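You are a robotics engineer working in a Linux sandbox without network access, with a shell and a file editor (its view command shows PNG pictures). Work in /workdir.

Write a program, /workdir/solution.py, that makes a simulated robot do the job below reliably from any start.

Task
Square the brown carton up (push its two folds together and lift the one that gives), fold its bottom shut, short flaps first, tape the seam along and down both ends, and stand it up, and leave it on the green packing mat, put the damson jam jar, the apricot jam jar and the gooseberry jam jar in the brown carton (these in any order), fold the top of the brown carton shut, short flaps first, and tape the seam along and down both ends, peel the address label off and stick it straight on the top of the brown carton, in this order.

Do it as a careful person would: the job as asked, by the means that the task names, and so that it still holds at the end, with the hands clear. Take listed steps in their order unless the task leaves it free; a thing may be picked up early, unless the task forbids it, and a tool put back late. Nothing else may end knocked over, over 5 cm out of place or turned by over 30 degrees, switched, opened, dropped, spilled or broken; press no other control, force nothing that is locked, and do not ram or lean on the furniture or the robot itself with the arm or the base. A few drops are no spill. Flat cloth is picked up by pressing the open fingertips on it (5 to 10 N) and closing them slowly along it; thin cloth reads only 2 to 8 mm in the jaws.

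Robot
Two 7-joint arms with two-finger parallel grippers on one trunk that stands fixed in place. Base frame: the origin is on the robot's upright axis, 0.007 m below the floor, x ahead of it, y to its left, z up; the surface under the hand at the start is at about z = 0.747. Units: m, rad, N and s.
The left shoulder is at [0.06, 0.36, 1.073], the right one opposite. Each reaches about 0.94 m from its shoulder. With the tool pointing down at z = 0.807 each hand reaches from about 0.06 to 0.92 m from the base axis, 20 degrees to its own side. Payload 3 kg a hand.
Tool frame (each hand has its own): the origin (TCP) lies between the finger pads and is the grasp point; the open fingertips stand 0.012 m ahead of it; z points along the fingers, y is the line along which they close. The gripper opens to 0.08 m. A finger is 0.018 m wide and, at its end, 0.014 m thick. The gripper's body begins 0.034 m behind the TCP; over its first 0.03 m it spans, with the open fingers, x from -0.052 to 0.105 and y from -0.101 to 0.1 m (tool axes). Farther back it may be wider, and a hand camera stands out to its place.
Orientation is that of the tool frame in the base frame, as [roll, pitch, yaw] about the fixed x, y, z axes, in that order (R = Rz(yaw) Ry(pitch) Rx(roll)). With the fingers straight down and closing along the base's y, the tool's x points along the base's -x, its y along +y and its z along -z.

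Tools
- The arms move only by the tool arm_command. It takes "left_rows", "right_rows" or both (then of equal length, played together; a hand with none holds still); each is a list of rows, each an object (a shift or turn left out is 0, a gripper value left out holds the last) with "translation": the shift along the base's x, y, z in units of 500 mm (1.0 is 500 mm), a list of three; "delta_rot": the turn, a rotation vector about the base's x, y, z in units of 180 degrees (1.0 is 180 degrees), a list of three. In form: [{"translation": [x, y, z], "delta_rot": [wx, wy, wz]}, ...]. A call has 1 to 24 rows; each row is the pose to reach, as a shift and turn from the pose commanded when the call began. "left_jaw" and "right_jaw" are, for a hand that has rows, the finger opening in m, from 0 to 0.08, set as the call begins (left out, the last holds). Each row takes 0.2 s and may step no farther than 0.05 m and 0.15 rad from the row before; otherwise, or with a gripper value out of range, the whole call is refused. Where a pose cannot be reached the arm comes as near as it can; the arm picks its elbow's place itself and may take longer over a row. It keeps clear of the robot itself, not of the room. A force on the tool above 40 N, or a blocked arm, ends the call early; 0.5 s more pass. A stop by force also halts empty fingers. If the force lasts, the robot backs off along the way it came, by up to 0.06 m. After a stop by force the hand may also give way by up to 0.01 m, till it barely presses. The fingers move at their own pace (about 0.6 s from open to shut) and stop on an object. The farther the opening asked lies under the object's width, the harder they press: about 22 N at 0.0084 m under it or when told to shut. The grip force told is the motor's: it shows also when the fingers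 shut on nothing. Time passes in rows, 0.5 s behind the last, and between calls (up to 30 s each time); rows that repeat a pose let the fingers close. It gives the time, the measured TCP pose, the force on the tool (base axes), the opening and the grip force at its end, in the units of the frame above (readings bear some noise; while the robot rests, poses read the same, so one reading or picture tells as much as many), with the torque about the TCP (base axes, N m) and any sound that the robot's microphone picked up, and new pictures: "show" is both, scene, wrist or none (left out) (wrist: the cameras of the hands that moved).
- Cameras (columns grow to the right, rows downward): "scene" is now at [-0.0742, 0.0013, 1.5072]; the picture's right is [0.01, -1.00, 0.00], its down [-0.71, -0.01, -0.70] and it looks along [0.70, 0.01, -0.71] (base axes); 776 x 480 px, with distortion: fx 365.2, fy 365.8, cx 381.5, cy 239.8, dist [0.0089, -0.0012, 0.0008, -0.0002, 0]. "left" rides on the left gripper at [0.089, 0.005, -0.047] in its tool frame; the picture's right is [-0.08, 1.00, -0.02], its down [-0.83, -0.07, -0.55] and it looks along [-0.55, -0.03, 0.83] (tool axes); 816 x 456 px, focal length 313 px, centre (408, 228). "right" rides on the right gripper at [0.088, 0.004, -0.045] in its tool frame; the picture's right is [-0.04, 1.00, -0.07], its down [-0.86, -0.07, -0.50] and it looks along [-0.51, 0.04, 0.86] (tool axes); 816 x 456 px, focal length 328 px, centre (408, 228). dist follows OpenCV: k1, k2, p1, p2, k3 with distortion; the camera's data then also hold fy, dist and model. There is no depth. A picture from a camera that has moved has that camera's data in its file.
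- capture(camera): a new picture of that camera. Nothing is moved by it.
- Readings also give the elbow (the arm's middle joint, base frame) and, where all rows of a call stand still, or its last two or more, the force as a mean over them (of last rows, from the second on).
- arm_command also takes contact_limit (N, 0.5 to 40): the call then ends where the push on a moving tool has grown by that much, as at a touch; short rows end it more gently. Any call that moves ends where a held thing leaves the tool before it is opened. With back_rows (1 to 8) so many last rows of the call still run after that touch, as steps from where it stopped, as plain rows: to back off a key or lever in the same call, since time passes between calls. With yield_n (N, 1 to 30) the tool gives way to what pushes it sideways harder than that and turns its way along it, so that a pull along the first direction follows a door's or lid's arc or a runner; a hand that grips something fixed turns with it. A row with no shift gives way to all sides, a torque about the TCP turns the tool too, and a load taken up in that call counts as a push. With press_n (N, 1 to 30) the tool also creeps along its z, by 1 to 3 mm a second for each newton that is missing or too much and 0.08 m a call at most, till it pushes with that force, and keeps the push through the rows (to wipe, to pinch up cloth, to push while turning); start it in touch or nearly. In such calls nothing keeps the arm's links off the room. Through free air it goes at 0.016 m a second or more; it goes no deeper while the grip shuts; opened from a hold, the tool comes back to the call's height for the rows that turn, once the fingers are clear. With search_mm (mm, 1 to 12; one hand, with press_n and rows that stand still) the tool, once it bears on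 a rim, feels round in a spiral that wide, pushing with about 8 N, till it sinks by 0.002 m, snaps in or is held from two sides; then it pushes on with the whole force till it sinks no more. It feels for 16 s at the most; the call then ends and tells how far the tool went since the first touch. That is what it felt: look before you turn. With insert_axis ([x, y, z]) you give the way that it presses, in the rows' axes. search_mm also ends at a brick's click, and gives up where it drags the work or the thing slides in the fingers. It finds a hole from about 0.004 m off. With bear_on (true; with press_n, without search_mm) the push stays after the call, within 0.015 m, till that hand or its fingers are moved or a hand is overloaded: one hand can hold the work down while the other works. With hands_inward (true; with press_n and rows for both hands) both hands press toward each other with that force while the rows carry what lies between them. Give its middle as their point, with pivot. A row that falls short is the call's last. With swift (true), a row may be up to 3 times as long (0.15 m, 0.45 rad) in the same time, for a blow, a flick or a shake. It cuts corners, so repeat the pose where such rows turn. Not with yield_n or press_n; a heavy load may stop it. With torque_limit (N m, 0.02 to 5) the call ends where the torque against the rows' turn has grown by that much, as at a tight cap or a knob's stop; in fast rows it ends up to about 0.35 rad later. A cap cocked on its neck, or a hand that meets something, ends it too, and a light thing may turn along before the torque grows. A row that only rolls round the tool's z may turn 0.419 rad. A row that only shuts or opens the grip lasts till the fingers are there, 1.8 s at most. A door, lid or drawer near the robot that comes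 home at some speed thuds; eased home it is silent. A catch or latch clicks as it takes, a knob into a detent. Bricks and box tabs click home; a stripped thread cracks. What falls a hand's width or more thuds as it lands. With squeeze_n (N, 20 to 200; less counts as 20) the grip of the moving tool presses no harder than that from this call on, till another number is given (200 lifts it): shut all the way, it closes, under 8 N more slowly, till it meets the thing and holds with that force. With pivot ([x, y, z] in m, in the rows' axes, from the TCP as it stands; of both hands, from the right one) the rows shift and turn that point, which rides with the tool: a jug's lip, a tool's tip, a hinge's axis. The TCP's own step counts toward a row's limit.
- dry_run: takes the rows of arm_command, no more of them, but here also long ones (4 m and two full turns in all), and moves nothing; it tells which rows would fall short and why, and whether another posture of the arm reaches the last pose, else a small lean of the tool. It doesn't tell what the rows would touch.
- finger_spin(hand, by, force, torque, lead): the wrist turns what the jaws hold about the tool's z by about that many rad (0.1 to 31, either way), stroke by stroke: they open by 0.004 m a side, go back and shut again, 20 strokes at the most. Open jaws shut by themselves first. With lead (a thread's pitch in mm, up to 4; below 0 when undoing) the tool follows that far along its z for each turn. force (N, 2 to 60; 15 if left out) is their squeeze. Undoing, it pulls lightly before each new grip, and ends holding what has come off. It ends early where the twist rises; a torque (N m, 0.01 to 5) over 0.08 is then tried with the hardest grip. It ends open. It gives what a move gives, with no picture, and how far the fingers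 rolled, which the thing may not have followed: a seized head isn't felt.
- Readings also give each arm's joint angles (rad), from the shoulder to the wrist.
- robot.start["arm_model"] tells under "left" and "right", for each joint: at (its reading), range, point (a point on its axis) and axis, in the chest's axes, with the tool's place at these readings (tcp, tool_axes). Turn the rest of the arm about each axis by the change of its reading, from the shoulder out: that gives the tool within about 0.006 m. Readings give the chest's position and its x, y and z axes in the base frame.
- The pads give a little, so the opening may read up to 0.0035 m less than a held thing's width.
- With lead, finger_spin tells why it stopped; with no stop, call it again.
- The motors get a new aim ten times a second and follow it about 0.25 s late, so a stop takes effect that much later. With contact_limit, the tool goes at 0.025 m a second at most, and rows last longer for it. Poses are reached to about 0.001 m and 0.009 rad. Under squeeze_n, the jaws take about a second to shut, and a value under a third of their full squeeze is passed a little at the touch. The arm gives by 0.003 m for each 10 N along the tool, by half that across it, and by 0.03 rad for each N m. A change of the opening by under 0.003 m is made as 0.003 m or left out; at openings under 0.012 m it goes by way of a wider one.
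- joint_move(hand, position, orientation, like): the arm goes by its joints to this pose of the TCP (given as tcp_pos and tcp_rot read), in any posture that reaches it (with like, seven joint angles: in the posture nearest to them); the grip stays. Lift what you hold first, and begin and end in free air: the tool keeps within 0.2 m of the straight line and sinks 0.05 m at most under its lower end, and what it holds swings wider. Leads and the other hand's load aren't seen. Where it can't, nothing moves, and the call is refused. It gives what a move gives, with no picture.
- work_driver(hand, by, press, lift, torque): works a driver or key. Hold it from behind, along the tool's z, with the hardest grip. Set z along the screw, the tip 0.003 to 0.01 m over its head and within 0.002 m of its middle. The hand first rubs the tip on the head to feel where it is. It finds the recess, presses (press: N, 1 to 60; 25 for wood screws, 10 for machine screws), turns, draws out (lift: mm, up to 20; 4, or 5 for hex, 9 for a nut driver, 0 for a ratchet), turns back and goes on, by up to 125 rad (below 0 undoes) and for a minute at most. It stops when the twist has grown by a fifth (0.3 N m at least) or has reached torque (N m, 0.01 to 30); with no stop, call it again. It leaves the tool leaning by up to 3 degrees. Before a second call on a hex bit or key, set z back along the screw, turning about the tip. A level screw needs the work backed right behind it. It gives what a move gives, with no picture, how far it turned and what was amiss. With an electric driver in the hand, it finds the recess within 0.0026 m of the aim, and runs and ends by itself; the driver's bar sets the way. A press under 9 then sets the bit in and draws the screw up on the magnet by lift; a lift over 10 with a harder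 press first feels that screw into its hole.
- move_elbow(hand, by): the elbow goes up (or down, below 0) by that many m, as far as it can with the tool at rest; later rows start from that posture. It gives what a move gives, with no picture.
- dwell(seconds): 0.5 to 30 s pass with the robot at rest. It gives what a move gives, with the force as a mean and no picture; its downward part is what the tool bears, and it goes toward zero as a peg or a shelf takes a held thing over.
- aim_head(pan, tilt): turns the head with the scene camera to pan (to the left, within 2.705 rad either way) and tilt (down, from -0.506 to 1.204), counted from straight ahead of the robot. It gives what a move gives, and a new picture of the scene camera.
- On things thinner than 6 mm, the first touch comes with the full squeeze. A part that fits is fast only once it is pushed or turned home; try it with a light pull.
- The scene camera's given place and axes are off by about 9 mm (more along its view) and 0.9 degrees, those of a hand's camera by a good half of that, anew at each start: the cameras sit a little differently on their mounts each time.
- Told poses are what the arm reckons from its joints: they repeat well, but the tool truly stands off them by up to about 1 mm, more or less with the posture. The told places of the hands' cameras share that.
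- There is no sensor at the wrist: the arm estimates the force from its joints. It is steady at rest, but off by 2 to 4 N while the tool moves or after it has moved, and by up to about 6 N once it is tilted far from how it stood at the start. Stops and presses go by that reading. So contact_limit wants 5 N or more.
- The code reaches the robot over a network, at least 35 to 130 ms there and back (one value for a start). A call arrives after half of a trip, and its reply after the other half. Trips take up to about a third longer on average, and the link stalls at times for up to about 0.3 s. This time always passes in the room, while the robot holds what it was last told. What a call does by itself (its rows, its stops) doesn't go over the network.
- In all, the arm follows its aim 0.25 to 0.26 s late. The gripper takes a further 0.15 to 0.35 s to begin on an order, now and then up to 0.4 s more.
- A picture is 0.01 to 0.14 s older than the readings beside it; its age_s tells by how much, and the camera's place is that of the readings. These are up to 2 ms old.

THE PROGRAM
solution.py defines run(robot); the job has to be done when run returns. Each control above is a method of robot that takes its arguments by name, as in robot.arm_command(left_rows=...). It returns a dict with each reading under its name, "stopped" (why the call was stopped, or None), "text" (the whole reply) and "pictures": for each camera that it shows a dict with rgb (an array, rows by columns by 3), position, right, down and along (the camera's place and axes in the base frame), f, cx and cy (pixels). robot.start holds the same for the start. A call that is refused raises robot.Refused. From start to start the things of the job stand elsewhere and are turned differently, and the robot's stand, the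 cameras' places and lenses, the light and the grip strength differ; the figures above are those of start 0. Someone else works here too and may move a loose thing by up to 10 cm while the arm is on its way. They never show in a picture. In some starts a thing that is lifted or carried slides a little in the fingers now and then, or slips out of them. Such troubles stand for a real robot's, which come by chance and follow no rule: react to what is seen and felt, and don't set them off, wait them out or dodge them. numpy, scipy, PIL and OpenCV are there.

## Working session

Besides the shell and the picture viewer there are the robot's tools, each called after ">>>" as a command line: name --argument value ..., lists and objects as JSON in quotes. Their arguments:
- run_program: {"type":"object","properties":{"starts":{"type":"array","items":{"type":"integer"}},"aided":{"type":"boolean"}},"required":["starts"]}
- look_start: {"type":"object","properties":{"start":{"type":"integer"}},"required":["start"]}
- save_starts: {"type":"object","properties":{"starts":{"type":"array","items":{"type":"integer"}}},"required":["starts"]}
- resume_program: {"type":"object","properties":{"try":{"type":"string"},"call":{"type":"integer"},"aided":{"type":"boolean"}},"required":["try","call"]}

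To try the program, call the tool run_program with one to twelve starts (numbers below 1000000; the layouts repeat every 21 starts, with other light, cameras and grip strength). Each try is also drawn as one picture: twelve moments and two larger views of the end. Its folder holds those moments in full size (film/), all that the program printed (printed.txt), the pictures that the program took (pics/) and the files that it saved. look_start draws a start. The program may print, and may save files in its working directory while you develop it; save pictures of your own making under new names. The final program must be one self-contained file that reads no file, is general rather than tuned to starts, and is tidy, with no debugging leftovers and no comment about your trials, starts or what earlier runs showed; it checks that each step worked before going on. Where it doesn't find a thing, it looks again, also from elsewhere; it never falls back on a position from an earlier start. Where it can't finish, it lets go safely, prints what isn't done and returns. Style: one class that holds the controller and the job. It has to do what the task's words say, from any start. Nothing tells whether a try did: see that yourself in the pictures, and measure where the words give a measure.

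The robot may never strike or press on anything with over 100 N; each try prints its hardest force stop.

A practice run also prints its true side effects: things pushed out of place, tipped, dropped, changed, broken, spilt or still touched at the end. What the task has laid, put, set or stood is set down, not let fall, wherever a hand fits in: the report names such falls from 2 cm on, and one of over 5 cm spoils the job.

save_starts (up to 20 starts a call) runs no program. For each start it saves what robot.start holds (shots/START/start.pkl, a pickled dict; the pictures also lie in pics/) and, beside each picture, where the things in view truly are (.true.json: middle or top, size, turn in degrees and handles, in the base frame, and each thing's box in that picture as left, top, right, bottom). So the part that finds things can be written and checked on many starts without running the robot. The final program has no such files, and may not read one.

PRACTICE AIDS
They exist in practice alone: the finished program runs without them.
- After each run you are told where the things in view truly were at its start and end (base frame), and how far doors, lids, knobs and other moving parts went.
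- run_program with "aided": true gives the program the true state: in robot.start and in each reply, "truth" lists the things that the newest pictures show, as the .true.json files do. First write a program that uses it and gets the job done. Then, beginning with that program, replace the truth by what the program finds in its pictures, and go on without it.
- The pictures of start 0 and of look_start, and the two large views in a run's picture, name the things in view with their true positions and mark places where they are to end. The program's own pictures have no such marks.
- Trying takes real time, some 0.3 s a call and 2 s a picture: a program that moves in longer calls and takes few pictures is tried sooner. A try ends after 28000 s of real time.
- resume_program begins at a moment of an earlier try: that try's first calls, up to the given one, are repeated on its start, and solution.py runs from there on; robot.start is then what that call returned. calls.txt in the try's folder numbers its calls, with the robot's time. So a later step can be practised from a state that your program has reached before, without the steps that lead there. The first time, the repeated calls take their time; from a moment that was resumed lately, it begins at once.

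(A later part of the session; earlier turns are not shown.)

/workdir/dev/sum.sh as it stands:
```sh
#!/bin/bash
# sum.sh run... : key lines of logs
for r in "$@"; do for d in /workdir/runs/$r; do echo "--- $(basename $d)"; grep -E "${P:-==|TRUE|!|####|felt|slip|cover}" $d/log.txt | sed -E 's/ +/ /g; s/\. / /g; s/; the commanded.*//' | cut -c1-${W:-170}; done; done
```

>>> run_program --starts '[105,107,110,115,117,118,119,120,122,124,127,133]'

```text
start 105: the program ran to its end; ended at 945 s after 560 calls; force stops 0; side effects: none; picture: runs/069_start105/film.png
truly, at the start (base frame, m): brown carton middle [0.743, -0.018, 0.749], turned -99.0 degrees; green packing mat top [0.713, -0.044, 0.747], turned -95.0 degrees; damson jam jar middle [0.518, -0.104, 0.779], turned 65.0 degrees; brown carton inside top [0.701, -0.011, 0.82], turned -99.0 degrees; apricot jam jar middle [0.553, -0.331, 0.779], turned 151.0 degrees; gooseberry jam jar middle [0.771, -0.297, 0.779], turned -94.0 degrees; address label middle [0.778, 0.288, 0.822], turned -85.0 degrees; brown carton right bottom flap middle [0.636, -0.173, 0.751], turned to -0.0 degrees (shut 90.0, open 0.0); brown carton back bottom flap middle [0.637, -0.142, 0.757], turned to 0.0 degrees (shut 90.0, open 0.0); brown carton left bottom flap middle [0.669, 0.025, 0.755], turned to 0.0 degrees (shut 90.0, open 0.0); brown carton front bottom flap middle [0.66, -0.004, 0.749], turned to 0.0 degrees (shut 90.0, open 0.0); brown carton back wall middle [0.72, -0.156, 0.757], turned to 178.0 degrees (shut 90.0, open 0.0); brown carton left wall middle [0.748, 0.012, 0.755], turned to 2.0 degrees (shut 90.0, open 0.0); label feeder middle [0.818, 0.292, 0.784], turned -85.0 degrees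; brown carton back top flap middle [0.803, -0.17, 0.757], turned to 0.0 degrees (shut 90.0, open 0.0); brown carton left top flap middle [0.827, -0.002, 0.755], turned to 0.0 degrees (shut 90.0, open 0.0)
truly, at the end (base frame, m): brown carton middle [0.678, 0.011, 0.797], turned -2.0 degrees; address label middle [0.639, -0.025, 0.847], turned -91.0 degrees; brown carton front top flap middle [0.677, -0.025, 0.845], turned to 90.2 degrees (shut 90.0, open 0.0); brown carton back top flap middle [0.676, -0.097, 0.845], turned to 90.2 degrees (shut 90.0, open 0.0); brown carton back wall middle [0.675, -0.133, 0.797], turned to 90.5 degrees (shut 90.0, open 0.0); brown carton left top flap middle [0.61, -0.059, 0.841], turned to 89.9 degrees (shut 90.0, open 0.0); brown carton right top flap middle [0.742, -0.063, 0.841], turned to 89.9 degrees (shut 90.0, open 0.0); label feeder middle [0.818, 0.292, 0.784], turned -85.0 degrees; brown carton left wall middle [0.574, -0.059, 0.797], turned to 89.5 degrees (shut 90.0, open 0.0); brown carton right wall middle [0.778, -0.064, 0.797], turned to 89.5 degrees (shut 90.0, open 0.0); red tape gun middle [0.83, -0.44, 0.776], turned -13.0 degrees
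truly, parts that move: brown carton right bottom flap turns from 90 (shut) to 0 (open) degrees: -0 at the start, -0 to 150.1 on the way, 89.8 at the end; brown carton back bottom flap turns from 90 (shut) to 0 (open) degrees: 0 at the start, -0.2 to 90.5 on the way, 90.1 at the end; brown carton left bottom flap turns from 90 (shut) to 0 (open) degrees: 0 at the start, 0 to 154.5 on the way, 89.8 at the end; brown carton front bottom flap turns from 90 (shut) to 0 (open) degrees: 0 at the start, 0 to 90.5 on the way, 90.1 at the end; brown carton back wall turns from 90 (shut) to 0 (open) degrees: 178 at the start, 45 to 178 on the way, 90.5 at the end; brown carton left wall turns from 90 (shut) to 0 (open) degrees: 2 at the start, 2 to 135 on the way, 89.5 at the end; brown carton back top flap turns from 90 (shut) to 0 (open) degrees: 0 at the start, -102.4 to 90.3 on the way, 90.2 at the end; brown carton left top flap turns from 90 (shut) to 0 (open) degrees: 0 at the start, -106.1 to 90.2 on the way, 89.9 at the end
The carton is packed, taped and labelled.

start 107: the program ran to its end; ended at 960 s after 601 calls; force stops 0; side effects: none; picture: runs/069_start107/film.png
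truly, at the start (base frame, m): green packing mat top [0.755, -0.143, 0.745], turned -95.0 degrees; damson jam jar middle [0.612, -0.372, 0.777], turned 48.0 degrees; brown carton inside top [0.676, -0.064, 0.818], turned -87.0 degrees; apricot jam jar middle [0.726, -0.4, 0.777], turned -106.0 degrees; gooseberry jam jar middle [0.841, -0.422, 0.777], turned 93.0 degrees; address label middle [0.702, 0.202, 0.82], turned -94.0 degrees; brown carton right bottom flap middle [0.646, -0.236, 0.749], turned to -0.0 degrees (shut 90.0, open 0.0); brown carton back bottom flap middle [0.641, -0.206, 0.755], turned to 0.0 degrees (shut 90.0, open 0.0); red tape gun middle [0.751, -0.549, 0.774], turned -5.0 degrees; brown carton right wall middle [0.726, -0.233, 0.749], turned to 2.0 degrees (shut 90.0, open 0.0); brown carton back wall middle [0.724, -0.202, 0.755], turned to 178.0 degrees (shut 90.0, open 0.0); brown carton left bottom flap middle [0.637, -0.036, 0.753], turned to 0.0 degrees (shut 90.0, open 0.0); brown carton front bottom flap middle [0.634, -0.066, 0.746], turned to 0.0 degrees (shut 90.0, open 0.0); brown carton right top flap middle [0.805, -0.229, 0.749], turned to -0.0 degrees (shut 90.0, open 0.0)
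truly, at the end (base frame, m): brown carton middle [0.734, -0.031, 0.794], turned -6.0 degrees; address label middle [0.693, -0.064, 0.845], turned -96.0 degrees; label feeder middle [0.741, 0.199, 0.782], turned -93.0 degrees; brown carton back top flap middle [0.721, -0.139, 0.843], turned to 90.0 degrees (shut 90.0, open 0.0); brown carton front top flap middle [0.73, -0.067, 0.843], turned to 90.0 degrees (shut 90.0, open 0.0); brown carton back wall middle [0.718, -0.174, 0.794], turned to 89.8 degrees (shut 90.0, open 0.0); brown carton left top flap middle [0.66, -0.096, 0.839], turned to 89.7 degrees (shut 90.0, open 0.0); brown carton right top flap middle [0.792, -0.11, 0.839], turned to 89.7 degrees (shut 90.0, open 0.0); brown carton left wall middle [0.625, -0.092, 0.794], turned to 90.2 degrees (shut 90.0, open 0.0); red tape gun middle [0.752, -0.55, 0.774], turned -4.0 degrees; brown carton right wall middle [0.827, -0.114, 0.794], turned to 90.2 degrees (shut 90.0, open 0.0)
truly, parts that move: brown carton right bottom flap turns from 90 (shut) to 0 (open) degrees: -0 at the start, -0 to 150.5 on the way, 89.7 at the end; brown carton back bottom flap turns from 90 (shut) to 0 (open) degrees: 0 at the start, -0.2 to 90.4 on the way, 90 at the end; brown carton right wall turns from 90 (shut) to 0 (open) degrees: 2 at the start, 2 to 135 on the way, 90.2 at the end; brown carton back wall turns from 90 (shut) to 0 (open) degrees: 178 at the start, 45 to 178 on the way, 89.8 at the end; brown carton left bottom flap turns from 90 (shut) to 0 (open) degrees: 0 at the start, 0 to 150.1 on the way, 89.7 at the end; brown carton front bottom flap turns from 90 (shut) to 0 (open) degrees: 0 at the start, 0 to 90.4 on the way, 90 at the end; brown carton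 right top flap turns from 90 (shut) to 0 (open) degrees: -0 at the start, -0.2 to 90 on the way, 89.7 at the end; brown carton left wall turns from 90 (shut) to 0 (open) degrees: 2 at the start, 2 to 135 on the way, 90.2 at the end
The carton is packed, taped and labelled.

start 110: the program ran to its end; ended at 952 s after 568 calls; force stops 0; side effects: none; picture: runs/069_start110/film.png
truly, at the start (base frame, m): brown carton middle [0.703, 0.12, 0.738], turned -73.0 degrees; green packing mat top [0.723, 0.076, 0.736], turned -90.0 degrees; damson jam jar middle [0.545, -0.048, 0.769], turned 165.0 degrees; brown carton inside top [0.663, 0.108, 0.81], turned -73.0 degrees; apricot jam jar middle [0.559, -0.144, 0.769], turned -129.0 degrees; gooseberry jam jar middle [0.832, -0.142, 0.769], turned 106.0 degrees; address label middle [0.706, 0.353, 0.811], turned -94.0 degrees; red tape gun middle [0.74, -0.27, 0.765], turned 26.0 degrees; brown carton back bottom flap middle [0.663, -0.038, 0.747], turned to 0.0 degrees (shut 90.0, open 0.0); brown carton left bottom flap middle [0.618, 0.126, 0.744], turned to 0.0 degrees (shut 90.0, open 0.0); brown carton back wall middle [0.744, -0.014, 0.747], turned to 178.0 degrees (shut 90.0, open 0.0); brown carton front bottom flap middle [0.623, 0.096, 0.738], turned to 0.0 degrees (shut 90.0, open 0.0); brown carton left wall middle [0.694, 0.149, 0.744], turned to 2.0 degrees (shut 90.0, open 0.0); label feeder middle [0.746, 0.351, 0.774], turned -94.0 degrees; brown carton back top flap middle [0.824, 0.01, 0.747], turned to 0.0 degrees (shut 90.0, open 0.0); brown carton left top flap middle [0.771, 0.172, 0.744], turned to 0.0 degrees (shut 90.0, open 0.0)
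truly, at the end (base frame, m): brown carton middle [0.7, 0.056, 0.786], turned -7.0 degrees; green packing mat top [0.723, 0.076, 0.736], turned -90.0 degrees; address label middle [0.659, 0.023, 0.836], turned -97.0 degrees; brown carton front top flap middle [0.695, 0.02, 0.834], turned to 90.2 degrees (shut 90.0, open 0.0); brown carton back top flap middle [0.688, -0.052, 0.834], turned to 90.2 degrees (shut 90.0, open 0.0); red tape gun middle [0.743, -0.27, 0.765], turned 26.0 degrees; label feeder middle [0.745, 0.351, 0.774], turned -94.0 degrees; brown carton back wall middle [0.683, -0.087, 0.786], turned to 91.0 degrees (shut 90.0, open 0.0); brown carton left top flap middle [0.626, -0.007, 0.831], turned to 89.9 degrees (shut 90.0, open 0.0); brown carton right top flap middle [0.757, -0.025, 0.831], turned to 89.9 degrees (shut 90.0, open 0.0); brown carton left wall middle [0.59, -0.003, 0.786], turned to 89.0 degrees (shut 90.0, open 0.0); brown carton right wall middle [0.793, -0.029, 0.786], turned to 89.0 degrees (shut 90.0, open 0.0)
truly, parts that move: brown carton back bottom flap turns from 90 (shut) to 0 (open) degrees: 0 at the start, -0.2 to 90.4 on the way, 90 at the end; brown carton left bottom flap turns from 90 (shut) to 0 (open) degrees: 0 at the start, 0 to 152.2 on the way, 89.7 at the end; brown carton back wall turns from 90 (shut) to 0 (open) degrees: 178 at the start, 45 to 178 on the way, 91 at the end; brown carton front bottom flap turns from 90 (shut) to 0 (open) degrees: 0 at the start, 0 to 90.4 on the way, 90.1 at the end; brown carton left wall turns from 90 (shut) to 0 (open) degrees: 2 at the start, 2 to 135 on the way, 89 at the end; brown carton back top flap turns from 90 (shut) to 0 (open) degrees: 0 at the start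, -104.4 to 90.3 on the way, 90.2 at the end; brown carton left top flap turns from 90 (shut) to 0 (open) degrees: 0 at the start, -106.5 to 90 on the way, 89.9 at the end; brown carton front top flap turns from 90 (shut) to 0 (open) degrees: 0 at the start, -104.5 to 90.3 on the way, 90.2 at the end
The carton is packed, taped and labelled.

start 115: the program ran to its end; ended at 1011 s after 601 calls; force stops 2, the hardest at 45 N; side effects: none; picture: runs/069_start115/film.png
truly, at the start (base frame, m): brown carton middle [0.697, -0.089, 0.743], turned -69.0 degrees; green packing mat top [0.73, -0.18, 0.741], turned -96.0 degrees; damson jam jar middle [0.579, -0.387, 0.774], turned -114.0 degrees; brown carton inside top [0.658, -0.104, 0.814], turned -69.0 degrees; apricot jam jar middle [0.553, -0.307, 0.774], turned 146.0 degrees; gooseberry jam jar middle [0.783, -0.447, 0.774], turned 98.0 degrees; address label middle [0.755, 0.119, 0.816], turned -104.0 degrees; label feeder middle [0.793, 0.11, 0.778], turned -104.0 degrees; brown carton left wall middle [0.686, -0.061, 0.749], turned to 2.0 degrees (shut 90.0, open 0.0); brown carton left top flap middle [0.761, -0.032, 0.749], turned to 0.0 degrees (shut 90.0, open 0.0); brown carton left bottom flap middle [0.611, -0.089, 0.749], turned to 0.0 degrees (shut 90.0, open 0.0); brown carton back bottom flap middle [0.669, -0.25, 0.752], turned to 0.0 degrees (shut 90.0, open 0.0); brown carton right bottom flap middle [0.683, -0.276, 0.745], turned to -0.0 degrees (shut 90.0, open 0.0); brown carton front top flap middle [0.775, -0.059, 0.743], turned to 0.0 degrees (shut 90.0, open 0.0); brown carton front bottom flap middle [0.619, -0.119, 0.743], turned to 0.0 degrees (shut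 90.0, open 0.0); red tape gun middle [0.723, -0.586, 0.77], turned 36.0 degrees
truly, at the end (base frame, m): brown carton middle [0.703, -0.111, 0.791], turned -3.0 degrees; address label middle [0.666, -0.146, 0.841], turned -93.0 degrees; brown carton front top flap middle [0.701, -0.147, 0.839], turned to 90.2 degrees (shut 90.0, open 0.0); brown carton back top flap middle [0.699, -0.219, 0.839], turned to 90.2 degrees (shut 90.0, open 0.0); label feeder middle [0.793, 0.11, 0.778], turned -104.0 degrees; brown carton back wall middle [0.697, -0.255, 0.791], turned to 90.9 degrees (shut 90.0, open 0.0); brown carton left top flap middle [0.634, -0.179, 0.835], turned to 89.9 degrees (shut 90.0, open 0.0); red tape gun middle [0.715, -0.577, 0.77], turned 16.0 degrees; brown carton right top flap middle [0.766, -0.187, 0.835], turned to 89.9 degrees (shut 90.0, open 0.0); brown carton left wall middle [0.599, -0.177, 0.791], turned to 89.1 degrees (shut 90.0, open 0.0); brown carton right wall middle [0.802, -0.189, 0.791], turned to 89.1 degrees (shut 90.0, open 0.0)
truly, parts that move: brown carton left wall turns from 90 (shut) to 0 (open) degrees: 2 at the start, 2 to 135 on the way, 89.1 at the end; brown carton left top flap turns from 90 (shut) to 0 (open) degrees: 0 at the start, -106.6 to 90 on the way, 89.9 at the end; brown carton left bottom flap turns from 90 (shut) to 0 (open) degrees: 0 at the start, 0 to 153.4 on the way, 89.7 at the end; brown carton back bottom flap turns from 90 (shut) to 0 (open) degrees: 0 at the start, -0.3 to 90.4 on the way, 90 at the end; brown carton right bottom flap turns from 90 (shut) to 0 (open) degrees: -0 at the start, -0 to 149.5 on the way, 89.7 at the end; brown carton front top flap turns from 90 (shut)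 to 0 (open) degrees: 0 at the start, -102 to 90.3 on the way, 90.2 at the end; brown carton front bottom flap turns from 90 (shut) to 0 (open) degrees: 0 at the start, 0 to 90.5 on the way, 90 at the end; brown carton back wall turns from 90 (shut) to 0 (open) degrees: 178 at the start, 45 to 178 on the way, 90.9 at the end
The carton is packed, taped and labelled.

start 117: the program ran to its end; ended at 945 s after 569 calls; force stops 0; side effects: none; picture: runs/069_start117/film.png
truly, at the start (base frame, m): brown carton middle [0.687, -0.117, 0.734], turned -68.0 degrees; green packing mat top [0.744, -0.14, 0.732], turned -95.0 degrees; damson jam jar middle [0.619, -0.431, 0.764], turned -97.0 degrees; brown carton inside top [0.648, -0.132, 0.806], turned -68.0 degrees; apricot jam jar middle [0.742, -0.388, 0.764], turned -30.0 degrees; gooseberry jam jar middle [0.871, -0.391, 0.764], turned 118.0 degrees; address label middle [0.646, 0.184, 0.807], turned -124.0 degrees; label feeder middle [0.679, 0.162, 0.77], turned -124.0 degrees; brown carton back bottom flap middle [0.66, -0.278, 0.743], turned to 0.0 degrees (shut 90.0, open 0.0); brown carton left bottom flap middle [0.602, -0.118, 0.74], turned to 0.0 degrees (shut 90.0, open 0.0); brown carton right bottom flap middle [0.675, -0.304, 0.736], turned to -0.0 degrees (shut 90.0, open 0.0); brown carton left wall middle [0.676, -0.089, 0.74], turned to 2.0 degrees (shut 90.0, open 0.0); brown carton front bottom flap middle [0.609, -0.147, 0.734], turned to 0.0 degrees (shut 90.0, open 0.0); brown carton left top flap middle [0.75, -0.059, 0.74], turned to 0.0 degrees (shut 90.0, open 0.0); brown carton front top flap middle [0.765, -0.086, 0.734], turned to 0.0 degrees (shut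 90.0, open 0.0); brown carton back wall middle [0.738, -0.247, 0.743], turned to 178.0 degrees (shut 90.0, open 0.0)
truly, at the end (base frame, m): brown carton middle [0.717, -0.068, 0.782], turned -4.0 degrees; address label middle [0.68, -0.104, 0.832], turned -98.0 degrees; label feeder middle [0.679, 0.162, 0.77], turned -124.0 degrees; brown carton back top flap middle [0.71, -0.176, 0.83], turned to 90.2 degrees (shut 90.0, open 0.0); brown carton front top flap middle [0.715, -0.104, 0.83], turned to 90.2 degrees (shut 90.0, open 0.0); brown carton back wall middle [0.708, -0.212, 0.782], turned to 90.3 degrees (shut 90.0, open 0.0); brown carton left top flap middle [0.646, -0.135, 0.826], turned to 89.9 degrees (shut 90.0, open 0.0); brown carton right top flap middle [0.778, -0.144, 0.826], turned to 89.9 degrees (shut 90.0, open 0.0); red tape gun middle [0.815, -0.527, 0.761], turned 1.0 degrees; brown carton left wall middle [0.611, -0.133, 0.782], turned to 89.7 degrees (shut 90.0, open 0.0); brown carton right wall middle [0.814, -0.147, 0.782], turned to 89.7 degrees (shut 90.0, open 0.0)
truly, parts that move: brown carton back bottom flap turns from 90 (shut) to 0 (open) degrees: 0 at the start, -0.2 to 90.4 on the way, 90.1 at the end; brown carton left bottom flap turns from 90 (shut) to 0 (open) degrees: 0 at the start, 0 to 150.8 on the way, 89.7 at the end; brown carton right bottom flap turns from 90 (shut) to 0 (open) degrees: -0 at the start, -0 to 149.4 on the way, 89.7 at the end; brown carton left wall turns from 90 (shut) to 0 (open) degrees: 2 at the start, 2 to 135 on the way, 89.7 at the end; brown carton front bottom flap turns from 90 (shut) to 0 (open) degrees: 0 at the start, 0 to 90.4 on the way, 90.1 at the end; brown carton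 left top flap turns from 90 (shut) to 0 (open) degrees: 0 at the start, -104.7 to 90.1 on the way, 89.9 at the end; brown carton front top flap turns from 90 (shut) to 0 (open) degrees: 0 at the start, -102.4 to 90.3 on the way, 90.2 at the end; brown carton back wall turns from 90 (shut) to 0 (open) degrees: 178 at the start, 45 to 178 on the way, 90.3 at the end
The carton is packed, taped and labelled.

start 118: the program ran to its end; ended at 947 s after 591 calls; force stops 0; side effects: none; picture: runs/069_start118/film.png
truly, at the start (base frame, m): brown carton middle [0.692, 0.072, 0.743], turned -82.0 degrees; green packing mat top [0.759, -0.04, 0.741], turned -83.0 degrees; damson jam jar middle [0.62, -0.248, 0.774], turned -72.0 degrees; brown carton inside top [0.65, 0.066, 0.815], turned -82.0 degrees; apricot jam jar middle [0.717, -0.283, 0.774], turned -155.0 degrees; gooseberry jam jar middle [0.797, -0.26, 0.774], turned -98.0 degrees; address label middle [0.657, 0.245, 0.816], turned -83.0 degrees; brown carton left bottom flap middle [0.609, 0.091, 0.749], turned to 0.0 degrees (shut 90.0, open 0.0); brown carton front bottom flap middle [0.609, 0.06, 0.743], turned to 0.0 degrees (shut 90.0, open 0.0); label feeder middle [0.696, 0.25, 0.779], turned -83.0 degrees; brown carton left wall middle [0.688, 0.102, 0.749], turned to 2.0 degrees (shut 90.0, open 0.0); brown carton left top flap middle [0.767, 0.113, 0.749], turned to 0.0 degrees (shut 90.0, open 0.0); brown carton back bottom flap middle [0.629, -0.078, 0.752], turned to 0.0 degrees (shut 90.0, open 0.0); brown carton front top flap middle [0.775, 0.084, 0.743], turned to 0.0 degrees (shut 90.0, open 0.0); brown carton back wall middle [0.712, -0.066, 0.752],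 turned to 178.0 degrees (shut 90.0, open 0.0); brown carton right bottom flap middle [0.637, -0.108, 0.745], turned to -0.0 degrees (shut 90.0, open 0.0)
truly, at the end (base frame, m): brown carton middle [0.739, -0.021, 0.791], turned -7.0 degrees; green packing mat top [0.759, -0.04, 0.741], turned -83.0 degrees; address label middle [0.702, -0.053, 0.841], turned -99.0 degrees; brown carton back top flap middle [0.728, -0.128, 0.839], turned to 90.2 degrees (shut 90.0, open 0.0); brown carton front top flap middle [0.735, -0.056, 0.839], turned to 90.2 degrees (shut 90.0, open 0.0); label feeder middle [0.696, 0.25, 0.779], turned -83.0 degrees; brown carton back wall middle [0.724, -0.164, 0.791], turned to 90.8 degrees (shut 90.0, open 0.0); brown carton left top flap middle [0.666, -0.084, 0.835], turned to 89.9 degrees (shut 90.0, open 0.0); brown carton right top flap middle [0.797, -0.101, 0.835], turned to 89.9 degrees (shut 90.0, open 0.0); red tape gun middle [0.852, -0.416, 0.77], turned 62.0 degrees; brown carton left wall middle [0.63, -0.08, 0.791], turned to 89.2 degrees (shut 90.0, open 0.0); brown carton right wall middle [0.833, -0.105, 0.791], turned to 89.2 degrees (shut 90.0, open 0.0)
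truly, parts that move: brown carton left bottom flap turns from 90 (shut) to 0 (open) degrees: 0 at the start, 0 to 155.7 on the way, 89.7 at the end; brown carton front bottom flap turns from 90 (shut) to 0 (open) degrees: 0 at the start, 0 to 90.6 on the way, 90 at the end; brown carton left wall turns from 90 (shut) to 0 (open) degrees: 2 at the start, 2 to 135 on the way, 89.2 at the end; brown carton left top flap turns from 90 (shut) to 0 (open) degrees: 0 at the start, -105.7 to 90 on the way, 89.9 at the end; brown carton back bottom flap turns from 90 (shut) to 0 (open) degrees: 0 at the start, -0.4 to 90.5 on the way, 90 at the end; brown carton front top flap turns from 90 (shut) to 0 (open) degrees: 0 at the start, -102.9 to 90.3 on the way, 90.2 at the end; brown carton back wall turns from 90 (shut) to 0 (open) degrees: 178 at the start, 45 to 178 on the way, 90.8 at the end; brown carton right bottom flap turns from 90 (shut) to 0 (open) degrees: -0 at the start, -0.1 to 149.2 on the way, 89.7 at the end
The carton is packed, taped and labelled.

start 119: the program ran to its end; ended at 1003 s after 596 calls; force stops 0; side effects: none; picture: runs/069_start119/film.png
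truly, at the start (base frame, m): green packing mat top [0.742, 0.028, 0.747], turned -84.0 degrees; damson jam jar middle [0.662, -0.191, 0.779], turned -125.0 degrees; brown carton inside top [0.743, 0.186, 0.821], turned -172.0 degrees; apricot jam jar middle [0.66, -0.336, 0.779], turned 88.0 degrees; gooseberry jam jar middle [0.853, -0.18, 0.779], turned -105.0 degrees; address label middle [0.648, 0.315, 0.822], turned -78.0 degrees; brown carton back bottom flap middle [0.598, 0.207, 0.758], turned to 0.0 degrees (shut 90.0, open 0.0); brown carton right bottom flap middle [0.569, 0.199, 0.751], turned to -0.0 degrees (shut 90.0, open 0.0); brown carton back wall middle [0.61, 0.125, 0.758], turned to 178.0 degrees (shut 90.0, open 0.0); brown carton right wall middle [0.58, 0.12, 0.751], turned to 2.0 degrees (shut 90.0, open 0.0); label feeder middle [0.687, 0.324, 0.785], turned -78.0 degrees; brown carton right top flap middle [0.592, 0.041, 0.751], turned to -0.0 degrees (shut 90.0, open 0.0); brown carton back top flap middle [0.622, 0.042, 0.758], turned to 0.0 degrees (shut 90.0, open 0.0); brown carton front bottom flap middle [0.737, 0.227, 0.749], turned to 0.0 degrees (shut 90.0, open 0.0); brown carton left bottom flap middle [0.767, 0.228, 0.755], turned to 0.0 degrees (shut 90.0, open 0.0); brown carton left wall middle [0.778, 0.149, 0.755], turned to 2.0 degrees (shut 90.0, open 0.0)
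truly, at the end (base frame, m): brown carton middle [0.728, 0.009, 0.797], turned -7.0 degrees; green packing mat top [0.742, 0.028, 0.747], turned -84.0 degrees; address label middle [0.692, -0.022, 0.847], turned -97.0 degrees; brown carton back top flap middle [0.715, -0.098, 0.845], turned to 90.2 degrees (shut 90.0, open 0.0); brown carton front top flap middle [0.723, -0.026, 0.845], turned to 90.2 degrees (shut 90.0, open 0.0); brown carton back wall middle [0.71, -0.133, 0.797], turned to 90.4 degrees (shut 90.0, open 0.0); label feeder middle [0.687, 0.324, 0.785], turned -78.0 degrees; brown carton left top flap middle [0.653, -0.054, 0.841], turned to 89.9 degrees (shut 90.0, open 0.0); brown carton right top flap middle [0.785, -0.071, 0.841], turned to 89.9 degrees (shut 90.0, open 0.0); red tape gun middle [0.86, -0.362, 0.776], turned 2.0 degrees; brown carton left wall middle [0.618, -0.05, 0.797], turned to 89.6 degrees (shut 90.0, open 0.0); brown carton right wall middle [0.82, -0.075, 0.797], turned to 89.6 degrees (shut 90.0, open 0.0)
truly, parts that move: brown carton back bottom flap turns from 90 (shut) to 0 (open) degrees: 0 at the start, -0.2 to 90.4 on the way, 90.1 at the end; brown carton right bottom flap turns from 90 (shut) to 0 (open) degrees: -0 at the start, -0 to 150.1 on the way, 89.7 at the end; brown carton back wall turns from 90 (shut) to 0 (open) degrees: 178 at the start, 45 to 178 on the way, 90.4 at the end; brown carton right wall turns from 90 (shut) to 0 (open) degrees: 2 at the start, 2 to 135 on the way, 89.6 at the end; brown carton right top flap turns from 90 (shut) to 0 (open) degrees: -0 at the start, -0.1 to 90 on the way, 89.9 at the end; brown carton back top flap turns from 90 (shut) to 0 (open) degrees: 0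 at the start, -102.1 to 90.3 on the way, 90.2 at the end; brown carton front bottom flap turns from 90 (shut) to 0 (open) degrees: 0 at the start, 0 to 90.4 on the way, 90.1 at the end; brown carton left bottom flap turns from 90 (shut) to 0 (open) degrees: 0 at the start, 0 to 151.2 on the way, 89.7 at the end
The carton is packed, taped and labelled.

start 120: the program ran to its end; ended at 723 s after 479 calls; force stops 1, the hardest at 46 N; side effects: jam apricot broken; jam apricot was dropped, not set down; picture: runs/069_start120/film.png
truly, at the start (base frame, m): brown carton middle [0.697, 0.016, 0.741], turned -86.0 degrees; green packing mat top [0.759, -0.055, 0.739], turned -95.0 degrees; damson jam jar middle [0.642, -0.276, 0.77], turned 61.0 degrees; brown carton inside top [0.655, 0.013, 0.812], turned -86.0 degrees; apricot jam jar middle [0.607, -0.381, 0.77], turned -123.0 degrees; gooseberry jam jar middle [0.792, -0.273, 0.77], turned -96.0 degrees; address label middle [0.736, 0.204, 0.814], turned -72.0 degrees; label feeder middle [0.774, 0.216, 0.776], turned -72.0 degrees; brown carton left bottom flap middle [0.615, 0.041, 0.747], turned to 0.0 degrees (shut 90.0, open 0.0); brown carton back bottom flap middle [0.623, -0.129, 0.749], turned to 0.0 degrees (shut 90.0, open 0.0); brown carton left wall middle [0.695, 0.046, 0.747], turned to 2.0 degrees (shut 90.0, open 0.0); brown carton front bottom flap middle [0.613, 0.011, 0.741], turned to 0.0 degrees (shut 90.0, open 0.0); brown carton left top flap middle [0.775, 0.052, 0.747], turned to 0.0 degrees (shut 90.0, open 0.0); brown carton back wall middle [0.706, -0.123, 0.749], turned to 178.0 degrees (shut 90.0, open 0.0); brown carton front top flap middle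 [0.781, 0.022, 0.741], turned to 0.0 degrees (shut 90.0, open 0.0)
truly, at the end (base frame, m): brown carton middle [0.727, -0.034, 0.789], turned -4.0 degrees; green packing mat top [0.759, -0.055, 0.739], turned -95.0 degrees; damson jam jar middle [0.66, -0.119, 0.777], turned 88.0 degrees; brown carton inside top [0.722, -0.105, 0.747], turned -4.0 degrees; apricot jam jar middle [-3.331, 9.605, -59.974], turned -149.0 degrees; gooseberry jam jar middle [0.713, -0.668, 0.77], turned -96.0 degrees; address label middle [0.736, 0.204, 0.814], turned -72.0 degrees; brown carton back top flap middle [0.715, -0.208, 0.855], turned to -60.0 degrees (shut 90.0, open 0.0); brown carton left top flap middle [0.59, -0.096, 0.85], turned to -61.1 degrees (shut 90.0, open 0.0); brown carton back wall middle [0.717, -0.177, 0.789], turned to 90.4 degrees (shut 90.0, open 0.0)
truly, parts that move: brown carton left bottom flap turns from 90 (shut) to 0 (open) degrees: 0 at the start, 0 to 149.8 on the way, 89.9 at the end; brown carton back bottom flap turns from 90 (shut) to 0 (open) degrees: 0 at the start, -0.5 to 90.4 on the way, 90.2 at the end; brown carton left wall turns from 90 (shut) to 0 (open) degrees: 2 at the start, 2 to 135 on the way, 89.6 at the end; brown carton front bottom flap turns from 90 (shut) to 0 (open) degrees: 0 at the start, 0 to 90.4 on the way, 90.2 at the end; brown carton left top flap turns from 90 (shut) to 0 (open) degrees: 0 at the start, -105.7 to 0 on the way, -61.1 at the end; brown carton back wall turns from 90 (shut) to 0 (open) degrees: 178 at the start, 45 to 178 on the way, 90.4 at the end; brown carton front top flap turns from 90 (shut) to 0 (open) degrees: 0 at the start, -103.3 to 3.6 on the way, -59.6 at the end; brown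 carton right bottom flap turns from 90 (shut) to 0 (open) degrees: -0 at the start, -0 to 150.3 on the way, 89.9 at the end
Not done (the apricot jar is not to be found): put the jars in, fold its top shut, tape its top, stick the label on

start 122: the program ran to its end; ended at 980 s after 578 calls; force stops 0; side effects: none; picture: runs/069_start122/film.png
truly, at the start (base frame, m): brown carton middle [0.703, -0.059, 0.732], turned -95.0 degrees; green packing mat top [0.72, -0.108, 0.73], turned -95.0 degrees; damson jam jar middle [0.56, -0.369, 0.761], turned -117.0 degrees; brown carton inside top [0.661, -0.056, 0.804], turned -95.0 degrees; apricot jam jar middle [0.702, -0.331, 0.761], turned -91.0 degrees; gooseberry jam jar middle [0.897, -0.232, 0.761], turned 55.0 degrees; address label middle [0.61, 0.184, 0.805], turned -93.0 degrees; label feeder middle [0.65, 0.182, 0.768], turned -93.0 degrees; brown carton left bottom flap middle [0.626, -0.023, 0.738], turned to 0.0 degrees (shut 90.0, open 0.0); brown carton front bottom flap middle [0.62, -0.052, 0.732], turned to 0.0 degrees (shut 90.0, open 0.0); brown carton left wall middle [0.706, -0.029, 0.738], turned to 2.0 degrees (shut 90.0, open 0.0); brown carton back bottom flap middle [0.609, -0.192, 0.741], turned to 0.0 degrees (shut 90.0, open 0.0); brown carton left top flap middle [0.786, -0.036, 0.738], turned to 0.0 degrees (shut 90.0, open 0.0); brown carton back wall middle [0.692, -0.199, 0.741], turned to 178.0 degrees (shut 90.0, open 0.0); brown carton front top flap middle [0.787, -0.066, 0.732], turned to 0.0 degrees (shut 90.0, open 0.0); brown carton back top flap middle [0.776, -0.205, 0.741], turned to 0.0 degrees (shut 90.0, open 0.0)
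truly, at the end (base frame, m): brown carton middle [0.691, -0.024, 0.78], turned -4.0 degrees; address label middle [0.65, -0.059, 0.83], turned -94.0 degrees; label feeder middle [0.65, 0.182, 0.768], turned -93.0 degrees; brown carton front top flap middle [0.688, -0.059, 0.828], turned to 90.2 degrees (shut 90.0, open 0.0); brown carton back top flap middle [0.683, -0.132, 0.828], turned to 90.2 degrees (shut 90.0, open 0.0); brown carton back wall middle [0.681, -0.167, 0.78], turned to 90.1 degrees (shut 90.0, open 0.0); brown carton left top flap middle [0.62, -0.091, 0.824], turned to 89.9 degrees (shut 90.0, open 0.0); brown carton right top flap middle [0.752, -0.1, 0.824], turned to 89.9 degrees (shut 90.0, open 0.0); brown carton left wall middle [0.584, -0.088, 0.78], turned to 89.9 degrees (shut 90.0, open 0.0); brown carton right wall middle [0.787, -0.103, 0.78], turned to 89.9 degrees (shut 90.0, open 0.0); red tape gun middle [0.851, -0.496, 0.759], turned -62.0 degrees
truly, parts that move: brown carton left bottom flap turns from 90 (shut) to 0 (open) degrees: 0 at the start, 0 to 156.8 on the way, 89.7 at the end; brown carton front bottom flap turns from 90 (shut) to 0 (open) degrees: 0 at the start, 0 to 90.4 on the way, 90 at the end; brown carton left wall turns from 90 (shut) to 0 (open) degrees: 2 at the start, 2 to 135 on the way, 89.9 at the end; brown carton back bottom flap turns from 90 (shut) to 0 (open) degrees: 0 at the start, -0.5 to 90.4 on the way, 90.1 at the end; brown carton left top flap turns from 90 (shut) to 0 (open) degrees: 0 at the start, -105.6 to 90 on the way, 89.9 at the end; brown carton back wall turns from 90 (shut) to 0 (open) degrees: 178 at the start, 45 to 178 on the way, 90.1 at the end; brown carton front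 top flap turns from 90 (shut) to 0 (open) degrees: 0 at the start, -103.4 to 90.3 on the way, 90.2 at the end; brown carton back top flap turns from 90 (shut) to 0 (open) degrees: 0 at the start, -101.3 to 90.3 on the way, 90.2 at the end
The carton is packed, taped and labelled.

start 124: the program ran to its end; ended at 941 s after 569 calls; force stops 0; side effects: none; picture: runs/069_start124/film.png
truly, at the start (base frame, m): brown carton middle [0.734, 0.167, 0.747], turned -89.0 degrees; green packing mat top [0.745, 0.098, 0.745], turned -89.0 degrees; damson jam jar middle [0.595, -0.135, 0.776], turned -167.0 degrees; brown carton inside top [0.692, 0.166, 0.819], turned -89.0 degrees; apricot jam jar middle [0.696, -0.15, 0.776], turned -75.0 degrees; gooseberry jam jar middle [0.852, -0.135, 0.776], turned -131.0 degrees; address label middle [0.67, 0.391, 0.821], turned -89.0 degrees; brown carton right bottom flap middle [0.657, -0.004, 0.75], turned to -0.0 degrees (shut 90.0, open 0.0); label feeder middle [0.71, 0.392, 0.783], turned -89.0 degrees; brown carton back bottom flap middle [0.653, 0.026, 0.756], turned to 0.0 degrees (shut 90.0, open 0.0); brown carton left bottom flap middle [0.653, 0.196, 0.754], turned to 0.0 degrees (shut 90.0, open 0.0); brown carton front bottom flap middle [0.65, 0.166, 0.747], turned to 0.0 degrees (shut 90.0, open 0.0); brown carton back wall middle [0.737, 0.027, 0.756], turned to 178.0 degrees (shut 90.0, open 0.0); brown carton left wall middle [0.733, 0.197, 0.754], turned to 2.0 degrees (shut 90.0, open 0.0); red tape gun middle [0.813, -0.273, 0.774], turned 33.0 degrees; brown carton back top flap middle [0.821, 0.029, 0.756], turned to 0.0 degrees (shut 90.0, open 0.0)
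truly, at the end (base frame, m): brown carton middle [0.726, 0.079, 0.795], turned -9.0 degrees; green packing mat top [0.745, 0.098, 0.745], turned -89.0 degrees; address label middle [0.683, 0.05, 0.845], turned -99.0 degrees; brown carton back top flap middle [0.71, -0.028, 0.843], turned to 90.2 degrees (shut 90.0, open 0.0); brown carton front top flap middle [0.72, 0.044, 0.843], turned to 90.2 degrees (shut 90.0, open 0.0); label feeder middle [0.71, 0.392, 0.783], turned -89.0 degrees; brown carton back wall middle [0.705, -0.063, 0.795], turned to 90.5 degrees (shut 90.0, open 0.0); brown carton left top flap middle [0.65, 0.018, 0.84], turned to 89.9 degrees (shut 90.0, open 0.0); red tape gun middle [0.814, -0.273, 0.774], turned 33.0 degrees; brown carton right top flap middle [0.78, -0.002, 0.84], turned to 89.9 degrees (shut 90.0, open 0.0); brown carton left wall middle [0.614, 0.023, 0.795], turned to 89.5 degrees (shut 90.0, open 0.0); brown carton right wall middle [0.816, -0.008, 0.795], turned to 89.5 degrees (shut 90.0, open 0.0)
truly, parts that move: brown carton right bottom flap turns from 90 (shut) to 0 (open) degrees: -0 at the start, -0 to 150.7 on the way, 89.8 at the end; brown carton back bottom flap turns from 90 (shut) to 0 (open) degrees: 0 at the start, -0.3 to 90.4 on the way, 90 at the end; brown carton left bottom flap turns from 90 (shut) to 0 (open) degrees: 0 at the start, 0 to 151.2 on the way, 89.8 at the end; brown carton front bottom flap turns from 90 (shut) to 0 (open) degrees: 0 at the start, 0 to 90.4 on the way, 90.1 at the end; brown carton back wall turns from 90 (shut) to 0 (open) degrees: 178 at the start, 45 to 178 on the way, 90.5 at the end; brown carton left wall turns from 90 (shut) to 0 (open) degrees: 2 at the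 start, 2 to 135 on the way, 89.5 at the end; brown carton back top flap turns from 90 (shut) to 0 (open) degrees: 0 at the start, -103.3 to 90.3 on the way, 90.2 at the end; brown carton left top flap turns from 90 (shut) to 0 (open) degrees: 0 at the start, -107 to 90.1 on the way, 89.9 at the end
The carton is packed, taped and labelled.

start 127: the program ran to its end; ended at 968 s after 568 calls; force stops 0; side effects: none; picture: runs/069_start127/film.png
truly, at the start (base frame, m): brown carton middle [0.743, 0.088, 0.751], turned -101.0 degrees; green packing mat top [0.766, -0.019, 0.749], turned -96.0 degrees; damson jam jar middle [0.657, -0.217, 0.78], turned -118.0 degrees; brown carton inside top [0.701, 0.096, 0.823], turned -101.0 degrees; apricot jam jar middle [0.74, -0.244, 0.78], turned -144.0 degrees; gooseberry jam jar middle [0.887, -0.251, 0.78], turned 4.0 degrees; address label middle [0.75, 0.293, 0.824], turned -79.0 degrees; label feeder middle [0.789, 0.301, 0.787], turned -79.0 degrees; brown carton left bottom flap middle [0.67, 0.133, 0.757], turned to 0.0 degrees (shut 90.0, open 0.0); brown carton right bottom flap middle [0.631, -0.063, 0.753], turned to -0.0 degrees (shut 90.0, open 0.0); brown carton front bottom flap middle [0.66, 0.104, 0.751], turned to 0.0 degrees (shut 90.0, open 0.0); brown carton right wall middle [0.709, -0.079, 0.753], turned to 2.0 degrees (shut 90.0, open 0.0); brown carton back bottom flap middle [0.633, -0.033, 0.76], turned to 0.0 degrees (shut 90.0, open 0.0); brown carton left wall middle [0.748, 0.117, 0.757], turned to 2.0 degrees (shut 90.0, open 0.0); red tape gun middle [0.787, -0.435, 0.778], turned -38.0 degrees; brown carton back wall middle [0.715, -0.049, 0.76],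 turned to 178.0 degrees (shut 90.0, open 0.0)
truly, at the end (base frame, m): brown carton middle [0.727, -0.033, 0.799], turned -4.0 degrees; green packing mat top [0.766, -0.019, 0.749], turned -96.0 degrees; address label middle [0.688, -0.067, 0.849], turned -94.0 degrees; brown carton back top flap middle [0.719, -0.14, 0.847], turned to 90.2 degrees (shut 90.0, open 0.0); brown carton front top flap middle [0.725, -0.068, 0.847], turned to 90.2 degrees (shut 90.0, open 0.0); brown carton back wall middle [0.717, -0.176, 0.799], turned to 89.8 degrees (shut 90.0, open 0.0); brown carton left top flap middle [0.656, -0.1, 0.843], turned to 89.9 degrees (shut 90.0, open 0.0); red tape gun middle [0.787, -0.437, 0.778], turned -38.0 degrees; brown carton right top flap middle [0.788, -0.108, 0.843], turned to 89.9 degrees (shut 90.0, open 0.0); label feeder middle [0.789, 0.301, 0.787], turned -79.0 degrees; brown carton left wall middle [0.621, -0.098, 0.799], turned to 90.2 degrees (shut 90.0, open 0.0); brown carton right wall middle [0.824, -0.111, 0.799], turned to 90.2 degrees (shut 90.0, open 0.0)
truly, parts that move: brown carton left bottom flap turns from 90 (shut) to 0 (open) degrees: 0 at the start, 0 to 150.8 on the way, 89.8 at the end; brown carton right bottom flap turns from 90 (shut) to 0 (open) degrees: -0 at the start, -0 to 151.3 on the way, 89.7 at the end; brown carton front bottom flap turns from 90 (shut) to 0 (open) degrees: 0 at the start, 0 to 90.4 on the way, 90.1 at the end; brown carton right wall turns from 90 (shut) to 0 (open) degrees: 2 at the start, 2 to 135 on the way, 90.2 at the end; brown carton back bottom flap turns from 90 (shut) to 0 (open) degrees: 0 at the start, -0.2 to 90.4 on the way, 90.1 at the end; brown carton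 left wall turns from 90 (shut) to 0 (open) degrees: 2 at the start, 2 to 135 on the way, 90.2 at the end; brown carton back wall turns from 90 (shut) to 0 (open) degrees: 178 at the start, 45 to 178 on the way, 89.8 at the end; brown carton right top flap turns from 90 (shut) to 0 (open) degrees: -0 at the start, -0.2 to 90 on the way, 89.9 at the end
The carton is packed, taped and labelled.

start 133: the program ran to its end; ended at 969 s after 601 calls; force stops 0; side effects: none; picture: runs/069_start133/film.png
truly, at the start (base frame, m): brown carton middle [0.674, 0.083, 0.748], turned -81.0 degrees; green packing mat top [0.766, 0.024, 0.746], turned -91.0 degrees; damson jam jar middle [0.598, -0.223, 0.777], turned -85.0 degrees; brown carton inside top [0.632, 0.077, 0.82], turned -81.0 degrees; apricot jam jar middle [0.692, -0.227, 0.777], turned -139.0 degrees; gooseberry jam jar middle [0.855, -0.209, 0.777], turned 2.0 degrees; address label middle [0.81, 0.343, 0.821], turned -81.0 degrees; brown carton right bottom flap middle [0.62, -0.097, 0.75], turned to -0.0 degrees (shut 90.0, open 0.0); brown carton back bottom flap middle [0.612, -0.068, 0.757], turned to 0.0 degrees (shut 90.0, open 0.0); brown carton back wall middle [0.695, -0.055, 0.757], turned to 178.0 degrees (shut 90.0, open 0.0); brown carton back top flap middle [0.778, -0.043, 0.757], turned to 0.0 degrees (shut 90.0, open 0.0); brown carton left bottom flap middle [0.59, 0.101, 0.754], turned to 0.0 degrees (shut 90.0, open 0.0); brown carton front bottom flap middle [0.591, 0.07, 0.748], turned to 0.0 degrees (shut 90.0, open 0.0); red tape gun middle [0.886, -0.352, 0.775], turned 56.0 degrees; brown carton left wall middle [0.669, 0.113, 0.754], turned to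 2.0 degrees (shut 90.0, open 0.0); brown carton left top flap middle [0.748, 0.125, 0.754], turned to 0.0 degrees (shut 90.0, open 0.0)
truly, at the end (base frame, m): brown carton middle [0.741, 0.005, 0.796], turned -8.0 degrees; green packing mat top [0.766, 0.024, 0.746], turned -91.0 degrees; address label middle [0.701, -0.026, 0.846], turned -97.0 degrees; brown carton back top flap middle [0.727, -0.102, 0.844], turned to 90.2 degrees (shut 90.0, open 0.0); brown carton front top flap middle [0.736, -0.03, 0.844], turned to 90.2 degrees (shut 90.0, open 0.0); brown carton back wall middle [0.723, -0.137, 0.796], turned to 90.6 degrees (shut 90.0, open 0.0); brown carton left top flap middle [0.666, -0.057, 0.84], turned to 89.9 degrees (shut 90.0, open 0.0); brown carton right top flap middle [0.797, -0.076, 0.84], turned to 89.9 degrees (shut 90.0, open 0.0); red tape gun middle [0.887, -0.351, 0.775], turned 57.0 degrees; brown carton left wall middle [0.631, -0.052, 0.796], turned to 89.4 degrees (shut 90.0, open 0.0); label feeder middle [0.849, 0.349, 0.784], turned -81.0 degrees; brown carton right wall middle [0.833, -0.08, 0.796], turned to 89.4 degrees (shut 90.0, open 0.0)
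truly, parts that move: brown carton right bottom flap turns from 90 (shut) to 0 (open) degrees: -0 at the start, -0 to 152 on the way, 89.8 at the end; brown carton back bottom flap turns from 90 (shut) to 0 (open) degrees: 0 at the start, -0.4 to 90.4 on the way, 90 at the end; brown carton back wall turns from 90 (shut) to 0 (open) degrees: 178 at the start, 45 to 178 on the way, 90.6 at the end; brown carton back top flap turns from 90 (shut) to 0 (open) degrees: 0 at the start, -103.4 to 90.3 on the way, 90.2 at the end; brown carton left bottom flap turns from 90 (shut) to 0 (open) degrees: 0 at the start, 0 to 150.1 on the way, 89.8 at the end; brown carton front bottom flap turns from 90 (shut) to 0 (open) degrees: 0 at the start, 0 to 90.4 on the way, 90.1 at the end; brown carton left wall turns from 90 (shut) to 0 (open) degrees: 2 at the start, 2 to 135 on the way, 89.4 at the end; brown carton left top flap turns from 90 (shut) to 0 (open) degrees: 0 at the start, -105.2 to 90 on the way, 89.9 at the end
The carton is packed, taped and labelled.
```

```bash
cd /workdir/dev && export OMP_NUM_THREADS=1; P='!|slip|ends F|cover 0' W=150 ./sum.sh '069_*' | grep -v "slip \[-\?0 -\?0 -\?0.\]" | grep -v "slip \[ 0 -\?0 -\?0.\]"
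```

```text
--- 069_start105
--- 069_start107
--- 069_start110
--- 069_start115
190 t310 take_gun<act:1083 R[ 0.696 -0.621 0.796] F[1 0 0] w0.0500 ! stopped in row 6 (right hand): the force on the tool passed its limit at 45 N (th
190 !! SNAG stopped in row 6 (right hand): the force on the tool passed its limit at 45 N (the readings are from after the stop)
468 t784 take_gun<act:1083 R[ 0.687 -0.61 0.8 ] F[1 2 5] w0.0496 ! stopped in row 6 (right hand): the force on the tool passed its limit at 44 N (the 
468 !! SNAG stopped in row 6 (right hand): the force on the tool passed its limit at 44 N (the readings are from after the stop)
--- 069_start117
--- 069_start118
--- 069_start119
--- 069_start120
193 t302 take_gun<act:1083 R[ 0.812 -0.459 0.798] F[2 2 5] w0.0499 ! stopped in row 6 (right hand): the force on the tool passed its limit at 46 N (th
193 !! SNAG stopped in row 6 (right hand): the force on the tool passed its limit at 46 N (the readings are from after the stop)
397 t621 lift_jar<load_jar:819 R[ 0.63 -0.66 0.903] F[2 0 0] w0.0306 ! stopped in row 4 (right hand): the held thing left the tool
397 !! SNAG stopped in row 4 (right hand): the held thing left the tool
--- 069_start122
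--- 069_start124
--- 069_start127
--- 069_start133
```

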